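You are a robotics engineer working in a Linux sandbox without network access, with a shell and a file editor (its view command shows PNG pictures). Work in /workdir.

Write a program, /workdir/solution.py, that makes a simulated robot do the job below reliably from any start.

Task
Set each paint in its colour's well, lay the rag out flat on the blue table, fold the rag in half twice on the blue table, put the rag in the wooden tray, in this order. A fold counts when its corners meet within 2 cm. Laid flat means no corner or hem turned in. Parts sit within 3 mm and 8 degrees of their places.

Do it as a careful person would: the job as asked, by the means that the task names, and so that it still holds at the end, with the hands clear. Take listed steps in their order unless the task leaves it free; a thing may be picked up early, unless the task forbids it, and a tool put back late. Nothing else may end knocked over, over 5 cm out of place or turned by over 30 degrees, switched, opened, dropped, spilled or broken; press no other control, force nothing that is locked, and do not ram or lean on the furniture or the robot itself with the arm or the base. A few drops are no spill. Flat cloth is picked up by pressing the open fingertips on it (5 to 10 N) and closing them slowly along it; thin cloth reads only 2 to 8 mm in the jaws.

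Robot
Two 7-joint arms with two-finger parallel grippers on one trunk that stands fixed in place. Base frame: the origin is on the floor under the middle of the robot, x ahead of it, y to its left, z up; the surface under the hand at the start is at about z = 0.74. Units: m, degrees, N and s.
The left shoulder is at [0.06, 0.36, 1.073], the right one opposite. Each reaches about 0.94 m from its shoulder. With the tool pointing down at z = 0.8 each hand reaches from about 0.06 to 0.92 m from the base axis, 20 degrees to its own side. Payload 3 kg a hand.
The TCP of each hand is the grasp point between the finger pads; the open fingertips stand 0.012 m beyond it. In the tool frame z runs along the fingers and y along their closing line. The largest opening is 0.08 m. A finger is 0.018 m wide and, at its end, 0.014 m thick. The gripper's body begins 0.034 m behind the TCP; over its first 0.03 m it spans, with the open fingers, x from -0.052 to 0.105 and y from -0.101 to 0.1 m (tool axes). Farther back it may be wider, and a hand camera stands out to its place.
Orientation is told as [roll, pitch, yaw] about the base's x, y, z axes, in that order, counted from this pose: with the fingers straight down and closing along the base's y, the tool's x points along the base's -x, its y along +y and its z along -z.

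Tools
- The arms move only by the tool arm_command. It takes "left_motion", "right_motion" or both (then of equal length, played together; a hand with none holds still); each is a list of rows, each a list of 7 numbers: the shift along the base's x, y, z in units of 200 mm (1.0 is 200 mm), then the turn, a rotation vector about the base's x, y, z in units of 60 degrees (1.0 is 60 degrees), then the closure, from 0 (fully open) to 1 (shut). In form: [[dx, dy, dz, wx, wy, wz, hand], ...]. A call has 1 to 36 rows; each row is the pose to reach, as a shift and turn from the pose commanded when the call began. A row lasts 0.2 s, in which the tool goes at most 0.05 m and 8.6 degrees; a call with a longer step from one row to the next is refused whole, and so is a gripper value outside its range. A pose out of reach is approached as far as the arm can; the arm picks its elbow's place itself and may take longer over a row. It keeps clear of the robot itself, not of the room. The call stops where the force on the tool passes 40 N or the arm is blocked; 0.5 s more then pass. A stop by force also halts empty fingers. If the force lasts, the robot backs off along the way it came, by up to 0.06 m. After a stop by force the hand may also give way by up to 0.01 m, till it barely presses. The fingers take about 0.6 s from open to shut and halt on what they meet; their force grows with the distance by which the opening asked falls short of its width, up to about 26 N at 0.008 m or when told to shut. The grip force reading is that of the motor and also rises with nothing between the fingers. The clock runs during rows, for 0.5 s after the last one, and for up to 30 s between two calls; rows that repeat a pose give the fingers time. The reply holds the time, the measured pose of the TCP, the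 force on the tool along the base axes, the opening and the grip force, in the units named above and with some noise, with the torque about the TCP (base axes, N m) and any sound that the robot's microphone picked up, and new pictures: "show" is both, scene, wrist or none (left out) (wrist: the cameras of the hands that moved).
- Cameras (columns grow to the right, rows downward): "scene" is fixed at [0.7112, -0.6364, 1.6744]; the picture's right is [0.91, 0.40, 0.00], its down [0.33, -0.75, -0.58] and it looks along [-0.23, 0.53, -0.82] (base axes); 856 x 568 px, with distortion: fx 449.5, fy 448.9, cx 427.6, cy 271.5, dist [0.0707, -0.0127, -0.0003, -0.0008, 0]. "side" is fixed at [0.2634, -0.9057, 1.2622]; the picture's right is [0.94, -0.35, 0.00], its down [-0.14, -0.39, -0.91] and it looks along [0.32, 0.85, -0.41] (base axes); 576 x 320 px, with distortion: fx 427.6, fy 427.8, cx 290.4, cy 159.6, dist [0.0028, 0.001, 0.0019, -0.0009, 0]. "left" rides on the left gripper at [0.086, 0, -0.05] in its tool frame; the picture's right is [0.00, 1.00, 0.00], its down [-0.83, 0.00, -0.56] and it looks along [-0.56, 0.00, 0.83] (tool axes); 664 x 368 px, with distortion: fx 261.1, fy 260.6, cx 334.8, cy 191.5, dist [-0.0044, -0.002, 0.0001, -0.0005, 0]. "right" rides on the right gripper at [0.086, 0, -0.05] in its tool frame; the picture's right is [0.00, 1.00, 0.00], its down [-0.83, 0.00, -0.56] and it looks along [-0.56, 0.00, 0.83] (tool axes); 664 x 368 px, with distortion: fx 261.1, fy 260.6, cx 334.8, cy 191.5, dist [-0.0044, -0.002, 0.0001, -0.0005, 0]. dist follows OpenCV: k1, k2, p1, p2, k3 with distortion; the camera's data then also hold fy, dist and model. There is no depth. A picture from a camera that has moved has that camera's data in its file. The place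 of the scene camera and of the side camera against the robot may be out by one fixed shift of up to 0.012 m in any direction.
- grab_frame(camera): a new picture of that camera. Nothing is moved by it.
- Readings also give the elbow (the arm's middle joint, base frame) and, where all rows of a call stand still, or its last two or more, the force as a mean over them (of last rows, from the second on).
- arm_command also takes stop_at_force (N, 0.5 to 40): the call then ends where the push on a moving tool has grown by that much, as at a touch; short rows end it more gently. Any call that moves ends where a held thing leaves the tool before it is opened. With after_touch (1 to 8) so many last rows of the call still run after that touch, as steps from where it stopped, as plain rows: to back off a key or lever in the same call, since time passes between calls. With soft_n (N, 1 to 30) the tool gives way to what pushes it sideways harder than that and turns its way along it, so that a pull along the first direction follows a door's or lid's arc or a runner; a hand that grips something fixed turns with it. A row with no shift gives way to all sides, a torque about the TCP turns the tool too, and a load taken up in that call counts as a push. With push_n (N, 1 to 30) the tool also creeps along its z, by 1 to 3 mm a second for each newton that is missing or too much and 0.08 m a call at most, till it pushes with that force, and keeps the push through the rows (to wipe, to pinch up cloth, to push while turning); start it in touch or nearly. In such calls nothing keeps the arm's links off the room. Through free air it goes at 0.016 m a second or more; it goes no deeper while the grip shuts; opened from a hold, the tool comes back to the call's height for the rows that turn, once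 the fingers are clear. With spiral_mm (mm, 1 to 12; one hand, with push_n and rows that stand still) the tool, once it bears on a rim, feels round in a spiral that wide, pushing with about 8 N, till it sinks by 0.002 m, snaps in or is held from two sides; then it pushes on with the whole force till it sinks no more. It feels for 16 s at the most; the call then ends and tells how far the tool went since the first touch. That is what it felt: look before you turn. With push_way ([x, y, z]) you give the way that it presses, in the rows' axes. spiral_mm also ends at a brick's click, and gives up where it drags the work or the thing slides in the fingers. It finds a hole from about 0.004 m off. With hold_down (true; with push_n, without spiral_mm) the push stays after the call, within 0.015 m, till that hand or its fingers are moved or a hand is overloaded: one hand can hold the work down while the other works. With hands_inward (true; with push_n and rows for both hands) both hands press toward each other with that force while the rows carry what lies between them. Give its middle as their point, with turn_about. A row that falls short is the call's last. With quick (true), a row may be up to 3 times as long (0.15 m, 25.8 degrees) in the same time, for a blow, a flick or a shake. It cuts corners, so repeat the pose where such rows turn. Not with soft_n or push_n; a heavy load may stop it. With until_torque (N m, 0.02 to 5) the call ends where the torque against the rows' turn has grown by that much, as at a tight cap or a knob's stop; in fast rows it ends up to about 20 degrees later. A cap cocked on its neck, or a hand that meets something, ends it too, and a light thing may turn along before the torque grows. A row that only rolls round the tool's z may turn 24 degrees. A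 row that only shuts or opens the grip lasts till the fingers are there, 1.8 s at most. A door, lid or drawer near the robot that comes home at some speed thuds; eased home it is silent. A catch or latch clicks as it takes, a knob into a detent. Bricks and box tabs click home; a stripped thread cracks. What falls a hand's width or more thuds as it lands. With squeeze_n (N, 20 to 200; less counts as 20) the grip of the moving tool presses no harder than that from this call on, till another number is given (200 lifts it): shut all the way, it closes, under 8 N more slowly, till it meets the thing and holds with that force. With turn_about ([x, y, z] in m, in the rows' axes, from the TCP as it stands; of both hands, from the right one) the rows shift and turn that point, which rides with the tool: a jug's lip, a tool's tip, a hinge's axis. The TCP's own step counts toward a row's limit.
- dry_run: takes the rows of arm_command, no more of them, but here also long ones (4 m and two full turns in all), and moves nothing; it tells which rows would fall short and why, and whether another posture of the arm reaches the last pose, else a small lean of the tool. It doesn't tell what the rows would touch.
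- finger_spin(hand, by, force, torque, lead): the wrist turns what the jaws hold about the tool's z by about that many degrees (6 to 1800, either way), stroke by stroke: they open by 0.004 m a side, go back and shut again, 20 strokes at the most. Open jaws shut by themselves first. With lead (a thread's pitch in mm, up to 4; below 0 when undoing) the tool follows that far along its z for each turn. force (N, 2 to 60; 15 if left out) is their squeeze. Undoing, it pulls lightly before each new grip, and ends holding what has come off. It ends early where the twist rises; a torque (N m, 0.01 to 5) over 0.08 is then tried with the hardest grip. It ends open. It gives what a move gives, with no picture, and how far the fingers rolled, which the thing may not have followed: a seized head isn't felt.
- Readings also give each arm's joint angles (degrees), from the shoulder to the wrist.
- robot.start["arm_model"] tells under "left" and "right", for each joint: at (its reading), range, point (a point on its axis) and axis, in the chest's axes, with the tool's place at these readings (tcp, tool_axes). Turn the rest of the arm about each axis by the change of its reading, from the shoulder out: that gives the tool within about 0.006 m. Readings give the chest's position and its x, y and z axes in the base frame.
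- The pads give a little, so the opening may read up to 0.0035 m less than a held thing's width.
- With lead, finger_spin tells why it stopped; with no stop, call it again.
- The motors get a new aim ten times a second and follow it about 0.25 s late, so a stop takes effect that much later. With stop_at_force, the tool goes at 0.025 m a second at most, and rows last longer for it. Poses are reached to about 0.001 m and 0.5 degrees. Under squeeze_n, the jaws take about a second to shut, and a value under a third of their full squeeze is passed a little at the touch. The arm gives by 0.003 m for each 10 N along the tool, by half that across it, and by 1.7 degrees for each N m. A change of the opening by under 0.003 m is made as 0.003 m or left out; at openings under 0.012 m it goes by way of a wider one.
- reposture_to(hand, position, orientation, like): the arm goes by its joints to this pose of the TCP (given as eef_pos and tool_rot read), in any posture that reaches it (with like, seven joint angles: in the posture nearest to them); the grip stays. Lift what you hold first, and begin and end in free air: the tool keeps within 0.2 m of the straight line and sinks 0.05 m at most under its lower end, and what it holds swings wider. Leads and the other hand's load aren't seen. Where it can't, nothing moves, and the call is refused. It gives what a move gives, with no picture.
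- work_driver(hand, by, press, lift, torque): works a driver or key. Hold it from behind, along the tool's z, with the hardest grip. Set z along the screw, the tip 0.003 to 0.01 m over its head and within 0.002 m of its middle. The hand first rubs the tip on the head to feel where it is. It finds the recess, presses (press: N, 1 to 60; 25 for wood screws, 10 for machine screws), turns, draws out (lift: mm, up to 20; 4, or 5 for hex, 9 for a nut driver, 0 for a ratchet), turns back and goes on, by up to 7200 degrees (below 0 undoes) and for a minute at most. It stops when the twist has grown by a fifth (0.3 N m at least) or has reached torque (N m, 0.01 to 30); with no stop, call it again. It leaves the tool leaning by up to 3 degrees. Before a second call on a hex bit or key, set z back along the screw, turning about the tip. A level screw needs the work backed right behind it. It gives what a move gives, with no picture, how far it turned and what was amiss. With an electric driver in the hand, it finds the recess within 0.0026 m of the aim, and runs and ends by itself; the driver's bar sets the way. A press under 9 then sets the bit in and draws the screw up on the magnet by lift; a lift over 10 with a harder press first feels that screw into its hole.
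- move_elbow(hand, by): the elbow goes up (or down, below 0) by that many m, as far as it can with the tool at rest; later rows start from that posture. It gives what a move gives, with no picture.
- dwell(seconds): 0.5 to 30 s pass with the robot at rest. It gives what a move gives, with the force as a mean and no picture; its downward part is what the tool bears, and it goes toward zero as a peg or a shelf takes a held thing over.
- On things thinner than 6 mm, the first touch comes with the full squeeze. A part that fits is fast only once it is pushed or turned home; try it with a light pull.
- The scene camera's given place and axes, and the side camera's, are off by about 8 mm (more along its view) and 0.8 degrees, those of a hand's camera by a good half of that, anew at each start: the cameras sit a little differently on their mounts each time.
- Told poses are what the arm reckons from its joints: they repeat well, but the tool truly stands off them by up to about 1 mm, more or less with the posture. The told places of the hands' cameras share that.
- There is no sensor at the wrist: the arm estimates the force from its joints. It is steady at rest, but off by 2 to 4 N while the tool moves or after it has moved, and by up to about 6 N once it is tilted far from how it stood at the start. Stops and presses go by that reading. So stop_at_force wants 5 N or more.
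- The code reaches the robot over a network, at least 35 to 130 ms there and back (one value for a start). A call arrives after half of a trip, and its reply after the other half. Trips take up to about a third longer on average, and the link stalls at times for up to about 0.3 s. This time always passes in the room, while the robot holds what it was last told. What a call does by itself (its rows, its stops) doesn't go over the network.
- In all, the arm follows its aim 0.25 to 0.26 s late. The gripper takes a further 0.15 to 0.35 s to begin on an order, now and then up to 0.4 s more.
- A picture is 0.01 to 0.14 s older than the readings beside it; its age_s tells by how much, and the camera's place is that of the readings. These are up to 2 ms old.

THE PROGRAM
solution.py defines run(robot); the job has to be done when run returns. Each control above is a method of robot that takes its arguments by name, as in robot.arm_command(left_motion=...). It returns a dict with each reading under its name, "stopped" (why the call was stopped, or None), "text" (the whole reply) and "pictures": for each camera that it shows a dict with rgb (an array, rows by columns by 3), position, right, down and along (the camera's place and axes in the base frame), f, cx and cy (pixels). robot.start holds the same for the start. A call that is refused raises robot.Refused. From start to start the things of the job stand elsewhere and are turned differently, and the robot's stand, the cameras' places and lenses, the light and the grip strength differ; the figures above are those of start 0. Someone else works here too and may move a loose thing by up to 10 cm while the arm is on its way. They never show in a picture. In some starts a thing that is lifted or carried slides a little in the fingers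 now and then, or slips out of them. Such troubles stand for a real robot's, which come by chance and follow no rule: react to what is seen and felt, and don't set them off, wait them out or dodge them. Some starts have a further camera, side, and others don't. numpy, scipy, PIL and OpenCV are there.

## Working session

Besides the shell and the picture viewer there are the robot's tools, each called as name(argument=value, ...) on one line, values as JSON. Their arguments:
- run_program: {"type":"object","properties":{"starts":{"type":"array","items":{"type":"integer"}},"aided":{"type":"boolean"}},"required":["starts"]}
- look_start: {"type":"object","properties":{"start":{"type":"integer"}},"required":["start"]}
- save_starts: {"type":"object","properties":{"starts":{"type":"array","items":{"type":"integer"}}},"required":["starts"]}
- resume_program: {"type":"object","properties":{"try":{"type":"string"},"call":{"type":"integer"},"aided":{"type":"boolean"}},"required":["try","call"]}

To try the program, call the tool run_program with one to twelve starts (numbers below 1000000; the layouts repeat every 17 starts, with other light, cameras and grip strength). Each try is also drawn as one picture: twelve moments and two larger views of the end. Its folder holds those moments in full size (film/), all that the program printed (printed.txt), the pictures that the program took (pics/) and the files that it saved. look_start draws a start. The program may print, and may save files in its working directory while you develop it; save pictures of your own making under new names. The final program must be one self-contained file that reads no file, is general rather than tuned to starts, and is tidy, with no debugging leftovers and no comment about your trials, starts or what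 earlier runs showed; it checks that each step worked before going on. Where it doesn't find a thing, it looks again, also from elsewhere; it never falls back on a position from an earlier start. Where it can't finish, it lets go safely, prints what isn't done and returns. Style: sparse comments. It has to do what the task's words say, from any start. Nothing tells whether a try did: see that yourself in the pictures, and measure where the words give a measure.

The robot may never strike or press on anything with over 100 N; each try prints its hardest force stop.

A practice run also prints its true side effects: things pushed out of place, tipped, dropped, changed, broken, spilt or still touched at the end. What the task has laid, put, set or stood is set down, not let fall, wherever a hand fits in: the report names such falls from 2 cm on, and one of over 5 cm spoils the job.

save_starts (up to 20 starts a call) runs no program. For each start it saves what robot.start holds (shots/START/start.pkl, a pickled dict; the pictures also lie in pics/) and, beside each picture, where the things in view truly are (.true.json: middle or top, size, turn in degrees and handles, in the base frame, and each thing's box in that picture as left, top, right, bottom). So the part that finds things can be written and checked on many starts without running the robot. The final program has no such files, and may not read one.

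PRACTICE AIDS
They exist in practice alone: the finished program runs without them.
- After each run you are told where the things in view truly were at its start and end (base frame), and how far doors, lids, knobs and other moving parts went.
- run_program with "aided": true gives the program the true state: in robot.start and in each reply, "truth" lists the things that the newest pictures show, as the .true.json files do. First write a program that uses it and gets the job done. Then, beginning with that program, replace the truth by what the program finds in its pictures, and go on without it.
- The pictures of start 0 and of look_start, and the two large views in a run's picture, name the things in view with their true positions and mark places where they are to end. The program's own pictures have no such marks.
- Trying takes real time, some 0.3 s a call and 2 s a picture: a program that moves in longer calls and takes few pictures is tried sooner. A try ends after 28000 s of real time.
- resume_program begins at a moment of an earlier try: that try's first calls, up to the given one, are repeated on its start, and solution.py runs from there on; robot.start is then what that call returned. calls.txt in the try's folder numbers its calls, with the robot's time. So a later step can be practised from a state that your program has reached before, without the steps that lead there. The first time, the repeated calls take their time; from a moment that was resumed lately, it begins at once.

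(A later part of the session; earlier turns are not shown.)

```bash
cd /workdir && cat mk.sh && wc -l src/*.py && cat src/core.py src/see.py
```

```text
#!/bin/bash
# mk.sh devfile | mk.sh final
cd /workdir; S="src/core.py src/see.py src/table.py src/patch.py src/paints.py src/cloth.py"
if [ $1 = final ]; then cat $S src/main.py | grep -v '^ *log(' > solution.py; else cat $S src/main.py dev/spy.py dev/hook.py dev/$1.py > solution.py; fi
python -m pyflakes solution.py 2>/dev/null; python -c "import ast;ast.parse(open('/workdir/solution.py').read())"
  556 src/cloth.py
  239 src/core.py
   29 src/main.py
  341 src/paints.py
   86 src/patch.py
   60 src/see.py
  132 src/table.py
 1443 total
"""Sets the paints in their wells, lays the rag flat, folds it twice and puts it in the wooden tray."""
import collections
import itertools

import cv2
import numpy as np
from scipy.optimize import least_squares
from scipy.spatial.transform import Rotation

cv2.setNumThreads(1)

HANDS = ('left', 'right')
SIDE = {'left': 1, 'right': -1}
OTHER = {'left': 'right', 'right': 'left'}
SHOULDER = {'left': np.array([0.06, 0.36, 1.073]), 'right': np.array([0.06, -0.36, 1.073])}
CAMERA_MOUNT = np.array([0.086, 0.0, -0.05])
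CAMERA_PITCH = 34.0
SIGHT = np.array([-0.47, 0.0, 0.88])
TABLE_Z = 0.74
DOWN = [0, 0, -1]
OPEN = 0.08
FINGERTIP = 0.012
FINGER_HULL = [(x, y, z) for x in (-0.012, 0.012) for y, z in ((-0.002, 0.014), (0.018, 0.014), (0.034, -0.05), (-0.002, -0.05))]
FULL_STRETCH = 0.703
ASIDE = np.array([0.45, 0.42])
ORDINARY_POSTURE = [-5, -15, 0, 145, 0, 50, -60]


class Trouble(Exception):
    """A step can't be done."""


def way(angle):
    return np.array([np.cos(np.radians(angle)), np.sin(np.radians(angle))])


def frame(angle):
    return np.array([way(angle), way(angle + 90)])


def bearing(v):
    return float(np.degrees(np.arctan2(v[1], v[0])))


def unit(v):
    return v / max(np.linalg.norm(v), 1e-9)


def wrap(angle, period=360.0):
    return (angle + period / 2) % period - period / 2


def at(xy, z):
    return np.array([xy[0], xy[1], z])


def facing(yaw, pitch=0.0, roll=0.0):
    """Tool axes. The fingers close across the yaw; the camera is on the side opposite to it."""
    return Rotation.from_euler('xyz', [roll, pitch, yaw], degrees=True).as_matrix() @ np.diag([-1.0, 1.0, -1.0])


def tipped(axes, toward, angle):
    """The axes with the fingers swung toward a bearing."""
    return Rotation.from_rotvec(at(way(toward - 90), 0) * angle, degrees=True).as_matrix() @ axes


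def stretch(hand, point, axes):
    """Distance from the shoulder to the wrist."""
    z = axes[:, 2]
    d = point - 0.207 * z - SHOULDER[hand]
    return np.linalg.norm(d - 0.088 * unit(d - (d @ z) * z))


def within_reach(hand, point, axes):
    """The axes, swung outward no more than the reach demands."""
    out = bearing(point - SHOULDER[hand])
    leaning = axes
    for angle in np.arange(0.5, 45, 0.5):
        if stretch(hand, point, leaning) < FULL_STRETCH:
            break
        leaning = tipped(axes, out, angle)
    return leaning


def free_yaw(hand, point):
    """The yaw at the middle of the wrist's range."""
    return bearing(point[:2] - SHOULDER[hand][:2]) + (45 if hand == 'right' else -45)


def yaw_margin(hand, point, yaw):
    """Degrees left to the wrist's stop."""
    return 164 - abs(wrap(yaw - free_yaw(hand, point)))


def angle_between(a, b):
    return np.degrees(np.arccos(np.clip((np.trace(a @ b.T) - 1) / 2, -1, 1)))


def between(hand, start, goal, count):
    """Poses on the way to a goal, turning the way round that the wrist can go."""
    def numbers(point, axes, opening):
        roll, pitch, yaw = Rotation.from_matrix(axes @ facing(0)).as_euler('xyz', degrees=True)
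        middle = free_yaw(hand, point)
        return np.r_[point, middle + wrap(yaw - middle), pitch, roll, opening]
    a, b = numbers(*start), numbers(*goal)
    steps = [a + (b - a) * (i + 1) / count for i in range(count)]
    return [(s[:3], within_reach(hand, s[:3], facing(*s[3:6])), s[6]) for s in steps]


class Rig:
    """The two arms, moved through way points (position, axes, opening); None keeps a value."""

    def __init__(self, robot):
        self.robot = robot
        self.reply = robot.start
        self.opening = {h: OPEN for h in HANDS}
        self.camera_error = {h: np.zeros(6) for h in HANDS}

    def place(self, hand):
        return np.array(self.reply[hand + '_eef_pos'], float)

    def axes(self, hand):
        roll, pitch, yaw = self.reply[hand + '_tool_rot']
        return facing(yaw, pitch, roll)

    def gap(self, hand):
        return self.reply[hand + '_finger_gap']

    def rows(self, paths, step, count):
        now = {h: (self.place(h), self.axes(h), self.opening[h]) for h in paths}
        rows = {h: [] for h in paths}
        for points in zip(*paths.values()):
            goal = {h: [old if new is None else new for new, old in zip(point, now[h])] for h, point in zip(paths, points)}
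            n = max([count] + [int(np.ceil(np.linalg.norm(goal[h][0] - now[h][0]) / step)) for h in paths])
            for _ in range(8):
                part = {h: between(h, now[h], goal[h], n) for h in paths}
                turn = max(angle_between(a[1], b[1]) for h in paths for a, b in zip([now[h]] + part[h], part[h]))
                if turn < 8.3:
                    break
                n = max(n + 1, int(n * min(turn / 8.3, 2)))
            for h in paths:
                rows[h] += part[h]
                now[h] = part[h][-1]
        return rows

    def motion(self, hand, poses):
        here, axes = self.place(hand), self.axes(hand)
        return [np.r_[(p - here) / 0.2, Rotation.from_matrix(a @ axes.T).as_rotvec(degrees=True) / 60,
                      np.clip(1 - opening / OPEN, 0, 1)].tolist() for p, a, opening in poses]

    def move(self, step=0.045, count=1, rest=0, **options):
        """Returns whether all rows ran."""
        paths = {h: options.pop(h) for h in HANDS if h in options}
        rows = self.rows({h: p if isinstance(p, list) else [p] for h, p in paths.items()}, step, count)
        rows = {h: r + r[-1:] * rest for h, r in rows.items()}
        total = len(next(iter(rows.values())))
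        size = int(np.ceil(total / np.ceil(total / 36)))
        for first in range(0, total, size):
            motion = {h + '_motion': self.motion(h, r[first:first + size]) for h, r in rows.items()}
            self.opening.update({h: r[first:first + size][-1][2] for h, r in rows.items()})
            self.reply = self.robot.arm_command(**motion, **options)
            if self.reply['stopped'] or 'out of reach' in self.reply['text']:
                return False
        return True

    def shift(self, hands, by, opening=None, **options):
        return self.move(**{h: (self.place(h) + by, None, opening) for h in hands}, **options)

    def grip(self, hands, opening, **options):
        return self.move(**{h: (None, None, opening) for h in hands}, **options)

    def raise_elbow(self, hand):
        try:
            self.reply = self.robot.move_elbow(hand=hand, by=0.2)
        except self.robot.Refused:
            pass

    def reposture(self, hand, point, axes, like):
        turn = Rotation.from_matrix(axes @ facing(0)).as_euler('xyz', degrees=True)
        try:
            self.reply = self.robot.reposture_to(hand=hand, position=point.tolist(), orientation=turn.tolist(), like=like)
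        except self.robot.Refused:
            log('REFUSED reposture', hand)
            return False
        return not self.reply['stopped']

    def view(self, hand):
        view = View(self.robot.grab_frame(camera=hand)['pictures'][hand], self.camera_error[hand])
        for side in (1, -1):
            finger = [(x, side * (self.gap(hand) / 2 + y), z) for x, y, z in FINGER_HULL]
            view.hide(self.place(hand) + finger @ self.axes(hand).T)
        return view

    def look(self, hand, spot, height, yaw, forward=0.0, opening=OPEN):
        """A picture of a spot on the table; the camera looks down and some degrees forward."""
        spot = np.asarray(spot)
        for lean in range(45):
            axes = tipped(facing(yaw, CAMERA_PITCH - forward), bearing(spot - SHOULDER[hand][:2]), lean)
            sight = axes @ SIGHT
            point = at(spot, TABLE_Z) + sight * height / sight[2] - axes @ CAMERA_MOUNT
            if stretch(hand, point, axes) < FULL_STRETCH:
                break
        self.travel(hand, point, axes, opening)
        return self.view(hand)

    def travel(self, hand, point, axes, opening=None, over=0.84):
        """To a pose, keeping above a height on the way; an arm that runs into a joint's end is unwound."""
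        here = self.place(hand)
        path = [(point, axes, opening)]
        if here[2] < over - 0.005:
            path.insert(0, (at(here, over), None, None))
        if point[2] < over - 0.005:
            path.insert(-1, (at(point, over), axes, opening))
        if not self.move(**{hand: path}, rest=1) and not self.reply['stopped']:
            self.reposture(hand, at(point, max(point[2], 0.9)), axes, ORDINARY_POSTURE)
            self.move(**{hand: (point, axes, opening)}, rest=1)

    def stand_aside(self, hand):
        """Parks a hand above its own side of the table, in the ordinary posture."""
        point, axes = at(ASIDE * [1, SIDE[hand]], 1.0), facing(-60 * SIDE[hand])
        if np.linalg.norm(self.place(hand) - point) > 0.02:
            self.travel(hand, point, axes)
        if np.abs(np.subtract(self.reply[hand + '_joint angles'], ORDINARY_POSTURE)).max() > 40:
            self.reposture(hand, point, axes, ORDINARY_POSTURE)

    def holds(self, hands):
        return all(self.gap(hand) > self.opening[hand] + 0.001 for hand in hands)

    def clear_away(self):
        """Sets down what the hands hold, opens them and takes them up in the ordinary posture."""
        for hand in HANDS:
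            if self.holds([hand]) and self.place(hand)[2] > 0.79:
                self.move(**{hand: (at(self.place(hand), 0.76), None, None)}, stop_at_force=6)
        for hand in HANDS:
            self.grip([hand], min(max(self.gap(hand) + 0.014, 0.04), OPEN), rest=2)
        # One arm may bar the other's way up until it has gone aside.
        for hand in 2 * HANDS:
            if self.place(hand)[2] > 0.89 or self.move(**{hand: (at(self.place(hand), 0.9), None, None)}, step=0.025):
                self.reposture(hand, at(ASIDE * [1, SIDE[hand]], 1.0), facing(-60 * SIDE[hand]), ORDINARY_POSTURE)


class View:
    """A picture with its camera's geometry; error is the camera's shift and turn on its mount."""

    def __init__(self, picture, error=np.zeros(6)):
        self.picture = picture
        self.rgb = np.asarray(picture['rgb'])
        told = np.array([picture['right'], picture['down'], picture['along']], float).T
        told = Rotation.from_matrix(told).as_matrix()
        self.origin = np.array(picture['position'], float) + told @ error[:3]
        self.axes = told @ Rotation.from_rotvec(error[3:]).as_matrix()
        self.focal = np.array([picture['f'], picture.get('fy', picture['f'])])
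        self.centre = np.array([picture['cx'], picture['cy']])
        self.dist = np.array(picture.get('dist', np.zeros(5)), float)
        self.clear = np.ones(self.rgb.shape[:2], np.uint8)

    def distort(self, q):
        k1, k2, p1, p2, k3 = self.dist[:5]
        x, y = q[..., 0], q[..., 1]
        r = np.minimum(x * x + y * y, 4.0)
        return np.stack([x * k + 2 * p1 * x * y + p2 * (r + 2 * x * x),
                         y * k + p1 * (r + 2 * y * y) + 2 * p2 * x * y], -1)

    def pixel(self, points):
        c = (points - self.origin) @ self.axes
        return self.distort(c[..., :2] / np.maximum(c[..., 2:], 1e-4)) * self.focal + self.centre

    def hide(self, points):
        cv2.fillConvexPoly(self.clear, cv2.convexHull(np.round(self.pixel(points)).astype(np.int32)), 0)

    def ray(self, pixels):
        seen = (np.asarray(pixels, float) - self.centre) / self.focal
        q = seen
        for _ in range(6):
            q = q + seen - self.distort(q)
        return np.concatenate([q, np.ones_like(q[..., :1])], -1) @ self.axes.T

    def ground(self, pixels, z):
        ray = self.ray(pixels)
        return (self.origin + ray * (z - self.origin[2]) / np.minimum(ray[..., 2:], -1e-3))[..., :2]

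    def plan(self, grid, z, image=None):
        """The picture as seen from above on a level grid, and where the grid is in view."""
        pixels = self.pixel(np.concatenate([grid, np.full_like(grid[..., :1], z)], -1))
        inside = np.all((pixels >= 0) & (pixels <= np.array(self.rgb.shape[1::-1]) - 1), -1)
        pixels = np.clip(pixels, -10, 5000).astype(np.float32)
        return cv2.remap(self.rgb if image is None else image, pixels, None, cv2.INTER_LINEAR), inside


def make_grid(centre, half, cell, angle=0.0):
    """Points of a square grid; rows run along the angle and columns to its left."""
    a, b = (np.arange(-h, h + cell / 2, cell) for h in np.broadcast_to(half, 2))
    return centre + a[:, None, None] * way(angle) + b[None, :, None] * way(angle + 90)


def hue_saturation(rgb):
    hsv = cv2.cvtColor(np.asarray(rgb, np.float32) / 255, cv2.COLOR_RGB2HSV)
    return hsv[..., 0], hsv[..., 1], hsv[..., 2]
```

```bash
cd /workdir && cat src/patch.py src/paints.py src/main.py dev/s3.py dev/r3.py
```

```text
COLOURS = {'red': (357, 14, 0.42), 'yellow': (47, 13, 0.45), 'green': (130, 38, 0.25),
           'blue': (231, 14, 0.45), 'purple': (274, 25, 0.33)}
PAN_TOP = 0.7585
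PATCH = {'pan': (PAN_TOP, 0.0405, 0.0245), 'swatch': (0.7445, 0.0275, 0.0145)}


def rectangle(points):
    """Middle, bearing, length and width of a region given by evenly spread points."""
    spread, axes = np.linalg.eigh(np.cov(points.T))
    width, length = np.sqrt(12 * np.maximum(spread, 1e-12))
    return points.mean(0), bearing(axes[:, 1]), length, width


class Patch:
    """A coloured region as one view shows it on a level plane."""

    def __init__(self, view, share, pixel, z, cell=0.0003):
        grid = make_grid(view.ground(pixel, z), 0.036, cell)
        plan, inside = view.plan(grid, z, share)
        labels = cv2.connectedComponents(((plan > 0.5) & inside).astype(np.uint8))[1]
        region = labels == labels[len(labels) // 2, len(labels) // 2]
        self.fullness = 0
        if labels[region][0] and region.sum() > 200:
            self.middle, self.angle, self.length, self.width = rectangle(grid[region])
            self.fullness = region.sum() * cell ** 2 / (self.length * self.width)
            border = grid[region & grown(~region, 3)][::4]
            self.eye, self.rays = view.origin, np.c_[border, np.full(len(border), z)] - view.origin


def find_patches(view, slack=0.0):
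    """The paints and the palette's swatches that are wholly in view: {(kind, colour): patch}."""
    rgb = view.rgb.astype(np.float32)
    chroma = rgb - rgb.mean(-1, keepdims=True)
    hue, saturation, value = hue_saturation(cv2.GaussianBlur(rgb, (0, 0), 0.8))
    found, misfit = {}, {}
    for colour, (middle, reach, least) in COLOURS.items():
        mask = (np.abs(wrap(hue - middle)) < reach) & (saturation > least) & (value > 0.12)
        count, labels, stats, centres = cv2.connectedComponentsWithStats(mask.astype(np.uint8))
        for i in range(1, count):
            x, y, w, h, area = stats[i]
            if (area < 25 or min(x, y, rgb.shape[1] - x - w, rgb.shape[0] - y - h) < 2 or area < 0.35 * w * h
                    or not view.clear[labels == i].all()):
                continue
            tint = np.median(chroma[labels == i], 0)
            share = chroma @ (tint / (tint @ tint))
            share /= np.maximum(cv2.dilate(cv2.medianBlur(share, 3), np.ones((7, 7), np.uint8)), 0.4)
            share *= cv2.dilate((labels == i).astype(np.uint8), np.ones((5, 5), np.uint8))
            for kind, (z, length, width) in PATCH.items():
                patch = Patch(view, share, centres[i], z)
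                if patch.fullness > 0.95:
                    off = max(abs(patch.length - length) - slack * length, abs(patch.width - width) - slack * width)
                    if off < misfit.get((kind, colour), 0.002):
                        found[kind, colour], misfit[kind, colour] = patch, off
    return found


def fit_pan(patches):
    """Middle and axes of a paint's top face, from several views of it, and how far they disagree; x runs along it."""
    def misses(pose):
        axes, out = Rotation.from_euler('xyz', pose[3:6]).as_matrix(), []
        for patch, blur in zip(patches, pose[6:]):
            eye, rays = (patch.eye - pose[:3]) @ axes, patch.rays @ axes
            border = eye[:2] - rays[:, :2] * eye[2] / rays[:, 2:]
            out += [(np.abs(border) - np.array(PATCH['pan'][1:]) / 2).max(1) - blur, [blur * 3]]
        return np.concatenate(out) / 0.0004
    guess = np.r_[patches[0].middle, PAN_TOP, 0, 0, np.radians(patches[0].angle), np.zeros(len(patches))]
    fit = least_squares(misses, guess, x_scale=np.repeat([0.001, 0.03, 0.001], [3, 3, len(patches)]), loss='soft_l1', max_nfev=40)
    return fit.x[:3], Rotation.from_euler('xyz', fit.x[3:6]).as_matrix(), 0.0004 * np.percentile(np.abs(fit.fun), 85)


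def calibrate(views):
    """The error of a hand camera's mount that makes its views agree on the patches, and what is left."""
    sights = [{k: v.pixel(at(p.middle, PATCH[k[0]][0])) for k, p in find_patches(v, 0.15).items()} for v in views]
    keys = [k for k in itertools.product(PATCH, COLOURS) if sum(k in s for s in sights) > 1]

    def misses(error):
        righted = [View(v.picture, error) for v in views]
        out = []
        for k in keys:
            places = np.array([v.ground(s[k], PATCH[k[0]][0]) for v, s in zip(righted, sights) if k in s])
            out += list((places - places.mean(0)).ravel() / 0.0003)
        return np.r_[out, error / np.repeat([0.008, 0.012], 3)]
    fit = least_squares(misses, np.zeros(6), x_scale=0.005, loss='soft_l1')
    return fit.x, 0.0003 * np.percentile(np.abs(fit.fun), 90) if len(fit.fun) > 30 else np.inf


WELL_OFFSET = 0.0386
PAN_SIZE = np.array([0.044, 0.028])
TRAY_FLOOR = 0.004
PAN_CARRY_Z = 0.787
HAND_CORNERS = np.array([(x, y, -0.034) for x in (-0.052, 0.105) for y in (-0.101, 0.101)])
FINGER_END = make_grid(np.array([0, 0.007]), (0.009, 0.007), 0.002).reshape(-1, 2)
SEARCH_SPOTS = np.array([[0.57, 0.45], [0.70, 0.60], [0.45, 0.35], [0.70, 0.20], [0.45, 0.70], [0.57, 0.0]])


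def easy_yaw(hand, spot, angle):
    """Of the two yaws along a line, the one that leaves the wrist more room."""
    return free_yaw(hand, spot) + wrap(angle - free_yaw(hand, spot), 180)


def level(spot, angle, z=PAN_TOP):
    """The pose of a paint that stands level."""
    return at(spot, z), Rotation.from_euler('z', angle, degrees=True).as_matrix()


def bare_spot(view, near):
    """The nearest spot of the table with room round it."""
    plan = Plan(view, TABLE_Z)
    room = cv2.distanceTransform(plan.table.astype(np.uint8), cv2.DIST_L2, 3) * CELL
    distance, reach = (np.linalg.norm(plan.grid - spot, axis=-1) for spot in (near, SHOULDER['left'][:2]))
    cost = distance + 20 * (np.maximum(0.048 - room, 0) + np.maximum(np.abs(reach - 0.53) - 0.2, 0))
    return plan.grid.reshape(-1, 2)[cost.argmin()]


class Palette:
    """The row of swatches; the wells lie to the left of its bearing."""

    def __init__(self, view, patches):
        spots = np.array([patches['swatch', c].middle for c in COLOURS])
        self.middle, self.angle = rectangle(spots)[:2]
        white = [view.plan(make_grid(self.middle + side * 0.04 * way(self.angle + 90), (0.1, 0.024), 0.002, self.angle),
                           TABLE_Z)[0].min(-1).mean() for side in (1, -1)]
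        self.angle += 180 * (white[1] > white[0])
        self.along = dict(zip(COLOURS, (spots - self.middle) @ way(self.angle)))

    def swatch(self, colour):
        return self.middle + self.along[colour] * way(self.angle)

    def well(self, colour):
        return self.swatch(colour) + WELL_OFFSET * way(self.angle + 90)

    def border(self):
        return self.middle + [(0.116, 0.073), (0.116, -0.019), (-0.116, -0.019), (-0.116, 0.073)] @ frame(self.angle)

    def seats(self, colour, pose):
        """Whether a paint in this pose sits down in its well."""
        top, axes = pose
        return (np.linalg.norm(top[:2] - self.well(colour)) < 0.0025 and top[2] < PAN_TOP + 0.002
                and abs(wrap(bearing(axes[:, 1]) - self.angle, 180)) < 5)

    def update(self, patches):
        """Keeps a known place unless most swatches are in view or it has clearly moved."""
        seen = [c for c in COLOURS if ('swatch', c) in patches]
        if not seen:
            return False
        spots = np.array([patches['swatch', c].middle for c in seen])
        if len(seen) < 4 and min(np.linalg.norm(s - self.swatch(c)) for s, c in zip(spots, seen)) < 0.003:
            return True
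        along = np.array([self.along[c] for c in seen])
        if len(seen) > 1:
            self.angle = bearing((along - along.mean()) @ spots)
        else:
            self.angle += wrap(patches['swatch', seen[0]].angle - self.angle, 180)
        self.middle = spots.mean(0) - along.mean() * way(self.angle)
        return True


class Grip:
    """A hold on a paint, by its ends or by its sides; shift moves it off the middle of those faces."""

    def __init__(self, turn, shift, margin, pitch):
        self.turn, self.shift, self.pitch = turn, shift, pitch
        self.by_ends = turn % 180 != 0
        self.width = PAN_SIZE[0 if self.by_ends else 1]
        self.opening = self.width + margin
        self.height = 0.0057 + 0.00015 * abs(pitch)
        self.kind = self.by_ends, shift * way(turn).sum().round(), margin

    def hand(self, pose):
        """The hand's pose for a pose of the paint."""
        top, axes = pose
        return top + axes @ at(self.shift * way(self.turn), self.height), axes @ facing(self.turn, self.pitch)

    def possible(self, pose):
        point, axes = self.hand(pose)
        return (stretch('left', point - [0, 0, 0.004], axes) < FULL_STRETCH
                and (point + HAND_CORNERS @ axes.T)[:, 2].min() > PAN_TOP + 0.006)

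    def wrist_room(self, pose):
        point, axes = self.hand(pose)
        return yaw_margin('left', point, bearing(-axes[:, 0]))

    def clearance(self, pose, others):
        """How far the open fingers stay from other paints."""
        point, axes = self.hand(pose)
        ends = np.vstack([(FINGER_END + [0, self.opening / 2]) * side for side in (1, -1)])
        ends = (point + ends @ axes[:, :2].T + 0.008 * axes[:, 2])[:, :2]
        return min([(np.abs((ends - p.middle) @ frame(p.angle).T) - PAN_SIZE / 2).max(1).min() for p in others], default=1)


class Painter:
    """Sets the paints in their wells with the left hand."""

    def __init__(self, rig):
        self.rig = rig
        self.palette = None
        self.pans = {}
        self.failures = collections.Counter()

    def note(self, view):
        patches = find_patches(view, 0.05)
        self.pans.update({c: patches['pan', c] for c in COLOURS if ('pan', c) in patches})
        if self.palette:
            self.palette.update(patches)
        return patches

    def calibrate(self):
        rig = self.rig
        for spot in SEARCH_SPOTS:
            view = rig.look('left', spot, 0.45, 0, 8)
            patches = find_patches(view, 0.15)
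            if len(patches) < 2:
                continue
            middle = np.mean([p.middle for p in patches.values()], 0)
            views = [view, rig.look('left', middle, 0.28, 60)]
            patches.update(find_patches(views[-1], 0.15))
            groups = [[p.middle for k, p in patches.items() if k[0] == kind] for kind in PATCH]
            if not all(groups):
                continue
            pans, swatches = (np.mean(g, 0) for g in groups)
            views += [rig.look('left', *where) for where in (
                (swatches, 0.17, 0), (pans, 0.13, 0, 34), ((pans + swatches) / 2, 0.26, -90))]
            error, left = calibrate(views)
            log('calib', error, left)
            if left > 0.0012:
                continue
            rig.camera_error['left'] = error
            for view in (View(v.picture, error) for v in views[1:]):
                patches = self.note(view)
                if all(('swatch', c) in patches for c in COLOURS):
                    self.palette = Palette(view, patches)
            if self.palette:
                return
        raise Trouble("the paints and the palette weren't found")

    def search(self, key, spot):
        """Looks for a patch, first round where it was last seen."""
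        views = [(spot, 0.28, 0, 10), (self.palette.middle, 0.28, -90), (spot, 0.3, -70)]
        for where in views + [(s, 0.4, 0) for s in SEARCH_SPOTS]:
            view = self.rig.look('left', *where)
            if key in self.note(view) or (key[0] == 'pan' and self.sight(view, key[1], spot)):
                return
        raise Trouble(f"the {key[1]} {key[0]} wasn't found")

    def sight(self, view, colour, spot):
        """A paint near a spot; it may lean or lie on something."""
        patch = find_patches(view, 0.3).get(('pan', colour))
        if patch and np.linalg.norm(patch.middle - spot) < 0.14:
            self.pans[colour] = patch
            return patch
        return None

    def find_well(self, colour):
        for _ in range(4):
            spot = self.palette.middle
            patches = self.note(self.rig.look('left', spot, 0.18, easy_yaw('left', spot, self.palette.angle + 90)))
            if sum(kind == 'swatch' for kind, _ in patches) < 3:
                self.search(('swatch', colour), spot)
            elif np.linalg.norm(self.palette.middle - spot) < 0.02:
                return

    def plan(self, colour, pose):
        """The plainest grip that keeps clear of the other paints, and the paint's bearing when it is set down."""
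        others, options = [p for c, p in self.pans.items() if c != colour], []
        angle = bearing(pose[1][:, 0])
        wells = [(self.palette.well(colour), self.palette.angle + turn) for turn in (90, -90)]
        for turn, shift, margin in itertools.product((90, -90, 0, 180), (0, 0.009, -0.009), (0.018, 0.007)):
            for spot, end in wells if turn % 180 else [(pose[0], angle)]:
                poses = pose, level(spot, end)
                grips = (Grip(turn, shift, margin, pitch) for pitch in sorted(range(-14, 30, 2), key=abs))
                grip = next((g for g in grips if all(map(g.possible, poses))), None)
                if grip:
                    room = min(map(grip.wrist_room, poses))
                    cost = (20 * abs(grip.pitch) + 0.2 * abs(wrap(end - angle)) - min(room, 90) + 2000 * (room < 8)
                            + 200 * bool(shift) + 300 * (margin < 0.01) + 700 * (not grip.by_ends)
                            + 800 * self.failures[colour, grip.kind] + 5e5 * max(0.003 - grip.clearance(pose, others), 0))
                    options.append((cost, grip, end))
        if not options:
            raise Trouble(f'the {colour} paint or its well is out of reach')
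        return min(options, key=lambda option: option[0])[1:]

    def hover(self, colour, turn):
        """The hand's pose above a paint, were it level."""
        pose = level(self.pans[colour].middle, self.pans[colour].angle)
        point, axes = self.plan(colour, pose)[0].hand(pose)
        return at(point, 0.79 + 0.015 * bool(turn)), facing(bearing(-axes[:, 0]) + turn) if turn else axes

    def locate(self, colour):
        """The paint's pose, from a view from above and one from where the grip begins."""
        rig = self.rig
        for turn in (0, 0, 70, -70, 140, -140):
            aim = self.pans[colour].middle
            view = rig.look('left', aim, 0.17, bearing(-self.hover(colour, turn)[1][:, 0]), opening=0.062)
            self.note(view)
            first = self.sight(view, colour, aim)
            if not first:
                self.search(('pan', colour), aim)
            elif np.linalg.norm(first.middle - aim) < 0.03:
                rig.travel('left', *self.hover(colour, turn), over=0.79)
                second = find_patches(rig.view('left'), 0.3).get(('pan', colour))
                if second:
                    top, axes, misfit = fit_pan([first, second])
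                    log('pan', colour, top, np.degrees(np.arcsin(axes[2, :2])), bearing(axes[:, 0]), misfit)
                    if misfit < 0.0007 and np.linalg.norm(top[:2] - first.middle) < 0.008 and top[2] > PAN_TOP - 0.007:
                        upright = axes[2, 2] > np.cos(np.radians(4.5))
                        return view, (level(top, bearing(axes[:, 0]), top[2]) if upright else (top, axes))
        raise Trouble(f"the {colour} paint wasn't seen clearly")

    def take(self, grip, pose):
        """A rim may stop the fingers a little short; the grip is then that much shallower."""
        rig, (point, axes), up = self.rig, grip.hand(pose), pose[1][:, 2]
        rig.travel('left', point + 0.026 * up, axes, grip.opening, over=0.79)
        rig.move(left=(point, axes, None), stop_at_force=8)
        short = (rig.place('left') - point) @ up
        if short < 0.004:
            grip.height += short
            rig.grip(['left'], grip.width + 0.003)
            rig.grip(['left'], grip.width - 0.014, rest=2, squeeze_n=26)
            if self.holds(grip):
                return True
        self.let_go(grip)
        return False

    def holds(self, grip):
        return abs(self.rig.gap('left') - grip.width) < 0.004

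    def let_go(self, grip):
        rig = self.rig
        rig.grip(['left'], min(grip.opening, grip.width + 0.012), rest=1)
        rig.move(left=(rig.place('left') - 0.036 * rig.axes('left')[:, 2], None, None))

    def carry(self, colour, grip, pose):
        """Takes the paint over a place, low, so that it has no way to fall; False if it has slipped out."""
        rig, start, (point, axes) = self.rig, self.rig.place('left'), grip.hand(pose)
        held = True
        if start[2] < PAN_CARRY_Z - 0.002:
            held = rig.move(left=(at(start, max(PAN_CARRY_Z, start[2] + 0.018)), None, None), step=0.015)
        held = held and self.holds(grip) and rig.move(left=(at(point, PAN_CARRY_Z), axes, None), step=0.03, rest=1)
        here = rig.place('left')[:2]
        if self.holds(grip):
            self.pans[colour].middle, self.pans[colour].angle = pose[0][:2], bearing(pose[1][:, 0])
            return True
        self.pans[colour].middle = 0.8 * here + 0.2 * start[:2]
        return False

    def set_down(self, colour, grip, pose):
        if self.carry(colour, grip, pose):
            self.rig.move(left=(*grip.hand(pose), None), stop_at_force=6)

    def put(self, colour, grip, source, angle):
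        """Presses the paint home in its well; it goes back if the palette is no longer there."""
        rig, palette = self.rig, self.palette
        for _ in range(4):
            angle += wrap(palette.angle + 90 - angle, 180)
            pose = level(palette.well(colour), angle)
            if not self.carry(colour, grip, pose):
                return False
            patches = find_patches(rig.view('left'))
            swatches = [np.linalg.norm(p.middle - palette.swatch(c)) for (kind, c), p in patches.items() if kind == 'swatch']
            log('over', np.round(swatches, 4))
            if swatches and min(swatches) < 0.003:
                break
            if not palette.update(patches):
                self.set_down(colour, grip, source)
                return False
        point, axes = grip.hand(pose)
        rig.move(left=(point - [0, 0, 0.001], axes, None), stop_at_force=6)
        log('touch', rig.place('left') - point)
        for feel in ({}, {'spiral_mm': 2}):
            if rig.place('left')[2] > point[2] + 0.0025 and self.holds(grip):
                rig.grip(['left'], None, rest=4, push_n=9, push_way=DOWN, **feel)
                log('seat', rig.place('left') - point)
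        return self.holds(grip)

    def set_paint(self, colour):
        """A paint whose ends are barred is first moved by its sides to where they are free."""
        for _ in range(4):
            self.find_well(colour)
            if colour not in self.pans:
                self.search(('pan', colour), self.palette.middle)
            view, pose = self.locate(colour)
            if self.palette.seats(colour, pose):
                return
            grip, angle = self.plan(colour, pose)
            log('grip', colour, grip.turn, grip.shift, round(grip.opening, 3), grip.pitch, angle)
            if not self.take(grip, pose):
                self.failures[colour, grip.kind] += 1
            elif not grip.by_ends:
                self.set_down(colour, grip, level(bare_spot(view, pose[0][:2]), angle, PAN_TOP - TRAY_FLOOR))
                self.let_go(grip)
            else:
                done = self.put(colour, grip, pose, angle)
                self.let_go(grip)
                if done:
                    return

    def unset(self):
        """The colours that don't sit down in their wells, as views from several sides tell."""
        palette, sights, seated = self.palette, {c: [] for c in COLOURS}, {}
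        self.find_well('red')
        middle = palette.middle + 0.025 * way(palette.angle + 90)
        for side, forward, turn in ((0.075, 0, 90), (-0.075, 0, 90), (0, 30, 90), (0, 25, 0), (0, -15, 90)):
            yaw = easy_yaw('left', middle, palette.angle + turn)
            view = self.rig.look('left', middle + side * way(yaw + 90), 0.19, yaw, forward)
            for (kind, c), patch in self.note(view).items():
                if kind == 'pan' and c not in seated:
                    sights[c].append(patch)
                    if np.linalg.norm(patch.eye - sights[c][0].eye) > 0.09:
                        top, axes, misfit = fit_pan(sights[c])
                        log('check', c, np.round((top - at(palette.well(c), PAN_TOP)) * 1000, 1), np.round(np.degrees(np.arcsin(axes[2, :2])), 1), round(misfit, 4))
                        seated[c] = palette.seats(c, (top, axes))
            if len(seated) == len(COLOURS):
                break
        return [c for c in COLOURS if not seated.get(c)]

    def set_all(self):
        self.calibrate()
        todo = list(COLOURS)
        for _ in range(5):
            for colour in todo:
                self.set_paint(colour)
            todo = self.unset()
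            if not todo:
                return
        raise Trouble('not in their wells: ' + ', '.join(todo))


STEPS = ('set the paints in their wells', 'lay the rag flat', 'fold the rag twice', 'put the rag in the wooden tray')


def attempt(rig, work):
    try:
        work()
    except (Trouble, rig.robot.Refused) as trouble:
        print('Stopped:', trouble)
        log('TROUBLE', trouble)
        rig.clear_away()
        return False
    return True


def run(robot):
    rig, done = Rig(robot), []
    painter, folder = Painter(rig), Folder(rig)
    rig.stand_aside('right')
    if attempt(rig, painter.set_all):
        done.append(STEPS[0])
        attempt(rig, lambda: folder.fold_and_stow(painter.palette, done))
    if folder.tray and folder.tray.home and not attempt(rig, lambda: folder.tray.slide(*folder.tray.home)):
        print("Not done: the wooden tray isn't back in its place")
    for hand in HANDS:
        rig.stand_aside(hand)
    missing = [step for step in STEPS if step not in done]
    print('Not done: ' + ', '.join(missing) if missing else 'Done')

_rng = np.random.default_rng(START); _carry = Painter.carry; _drops = collections.Counter()
def _c(s, colour, grip, pose):
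    rig = s.rig; start = rig.place('left'); point, axes = grip.hand(pose)
    if not _drops[colour] and start[2] < 0.78 and np.linalg.norm((point - start)[:2]) > 0.08:
        _drops[colour] += 1; f = _rng.uniform(0.05, 1.0)
        rig.move(left=(at(start, PAN_CARRY_Z), None, None), step=0.015)
        rows = rig.rows({'left': [(at(point, PAN_CARRY_Z), axes, None)]}, 0.03, 1)['left']; rows += rows[-1:]
        k = int(f * (len(rows) - 2)); rows = [(p, a, o if i < k else 0.056) for i, (p, a, o) in enumerate(rows)][:k + 4]
        rig.reply = rig.robot.arm_command(left_motion=rig.motion('left', rows)); rig.opening['left'] = 0.056
        s.pans[colour].middle = 0.8 * rig.place('left')[:2] + 0.2 * start[:2]; log('DROP', colour, round(f, 2))
        return False
    return _carry(s, colour, grip, pose)
Painter.carry = _c
_loc = Painter.locate
def _l(s, colour):
    r = _loc(s, colour); top, A = r[1]
    T = min(s.rig.robot.thing('paint pan'), key=lambda t: np.linalg.norm(top[:2] - t['centre'][:2])); log('TRUE', T['centre'], T['tilt'])
    return r
Painter.locate = _l
Folder.fold_and_stow = lambda s, p, d: None
def run(robot): go(robot)

def run(robot): go(robot)
```

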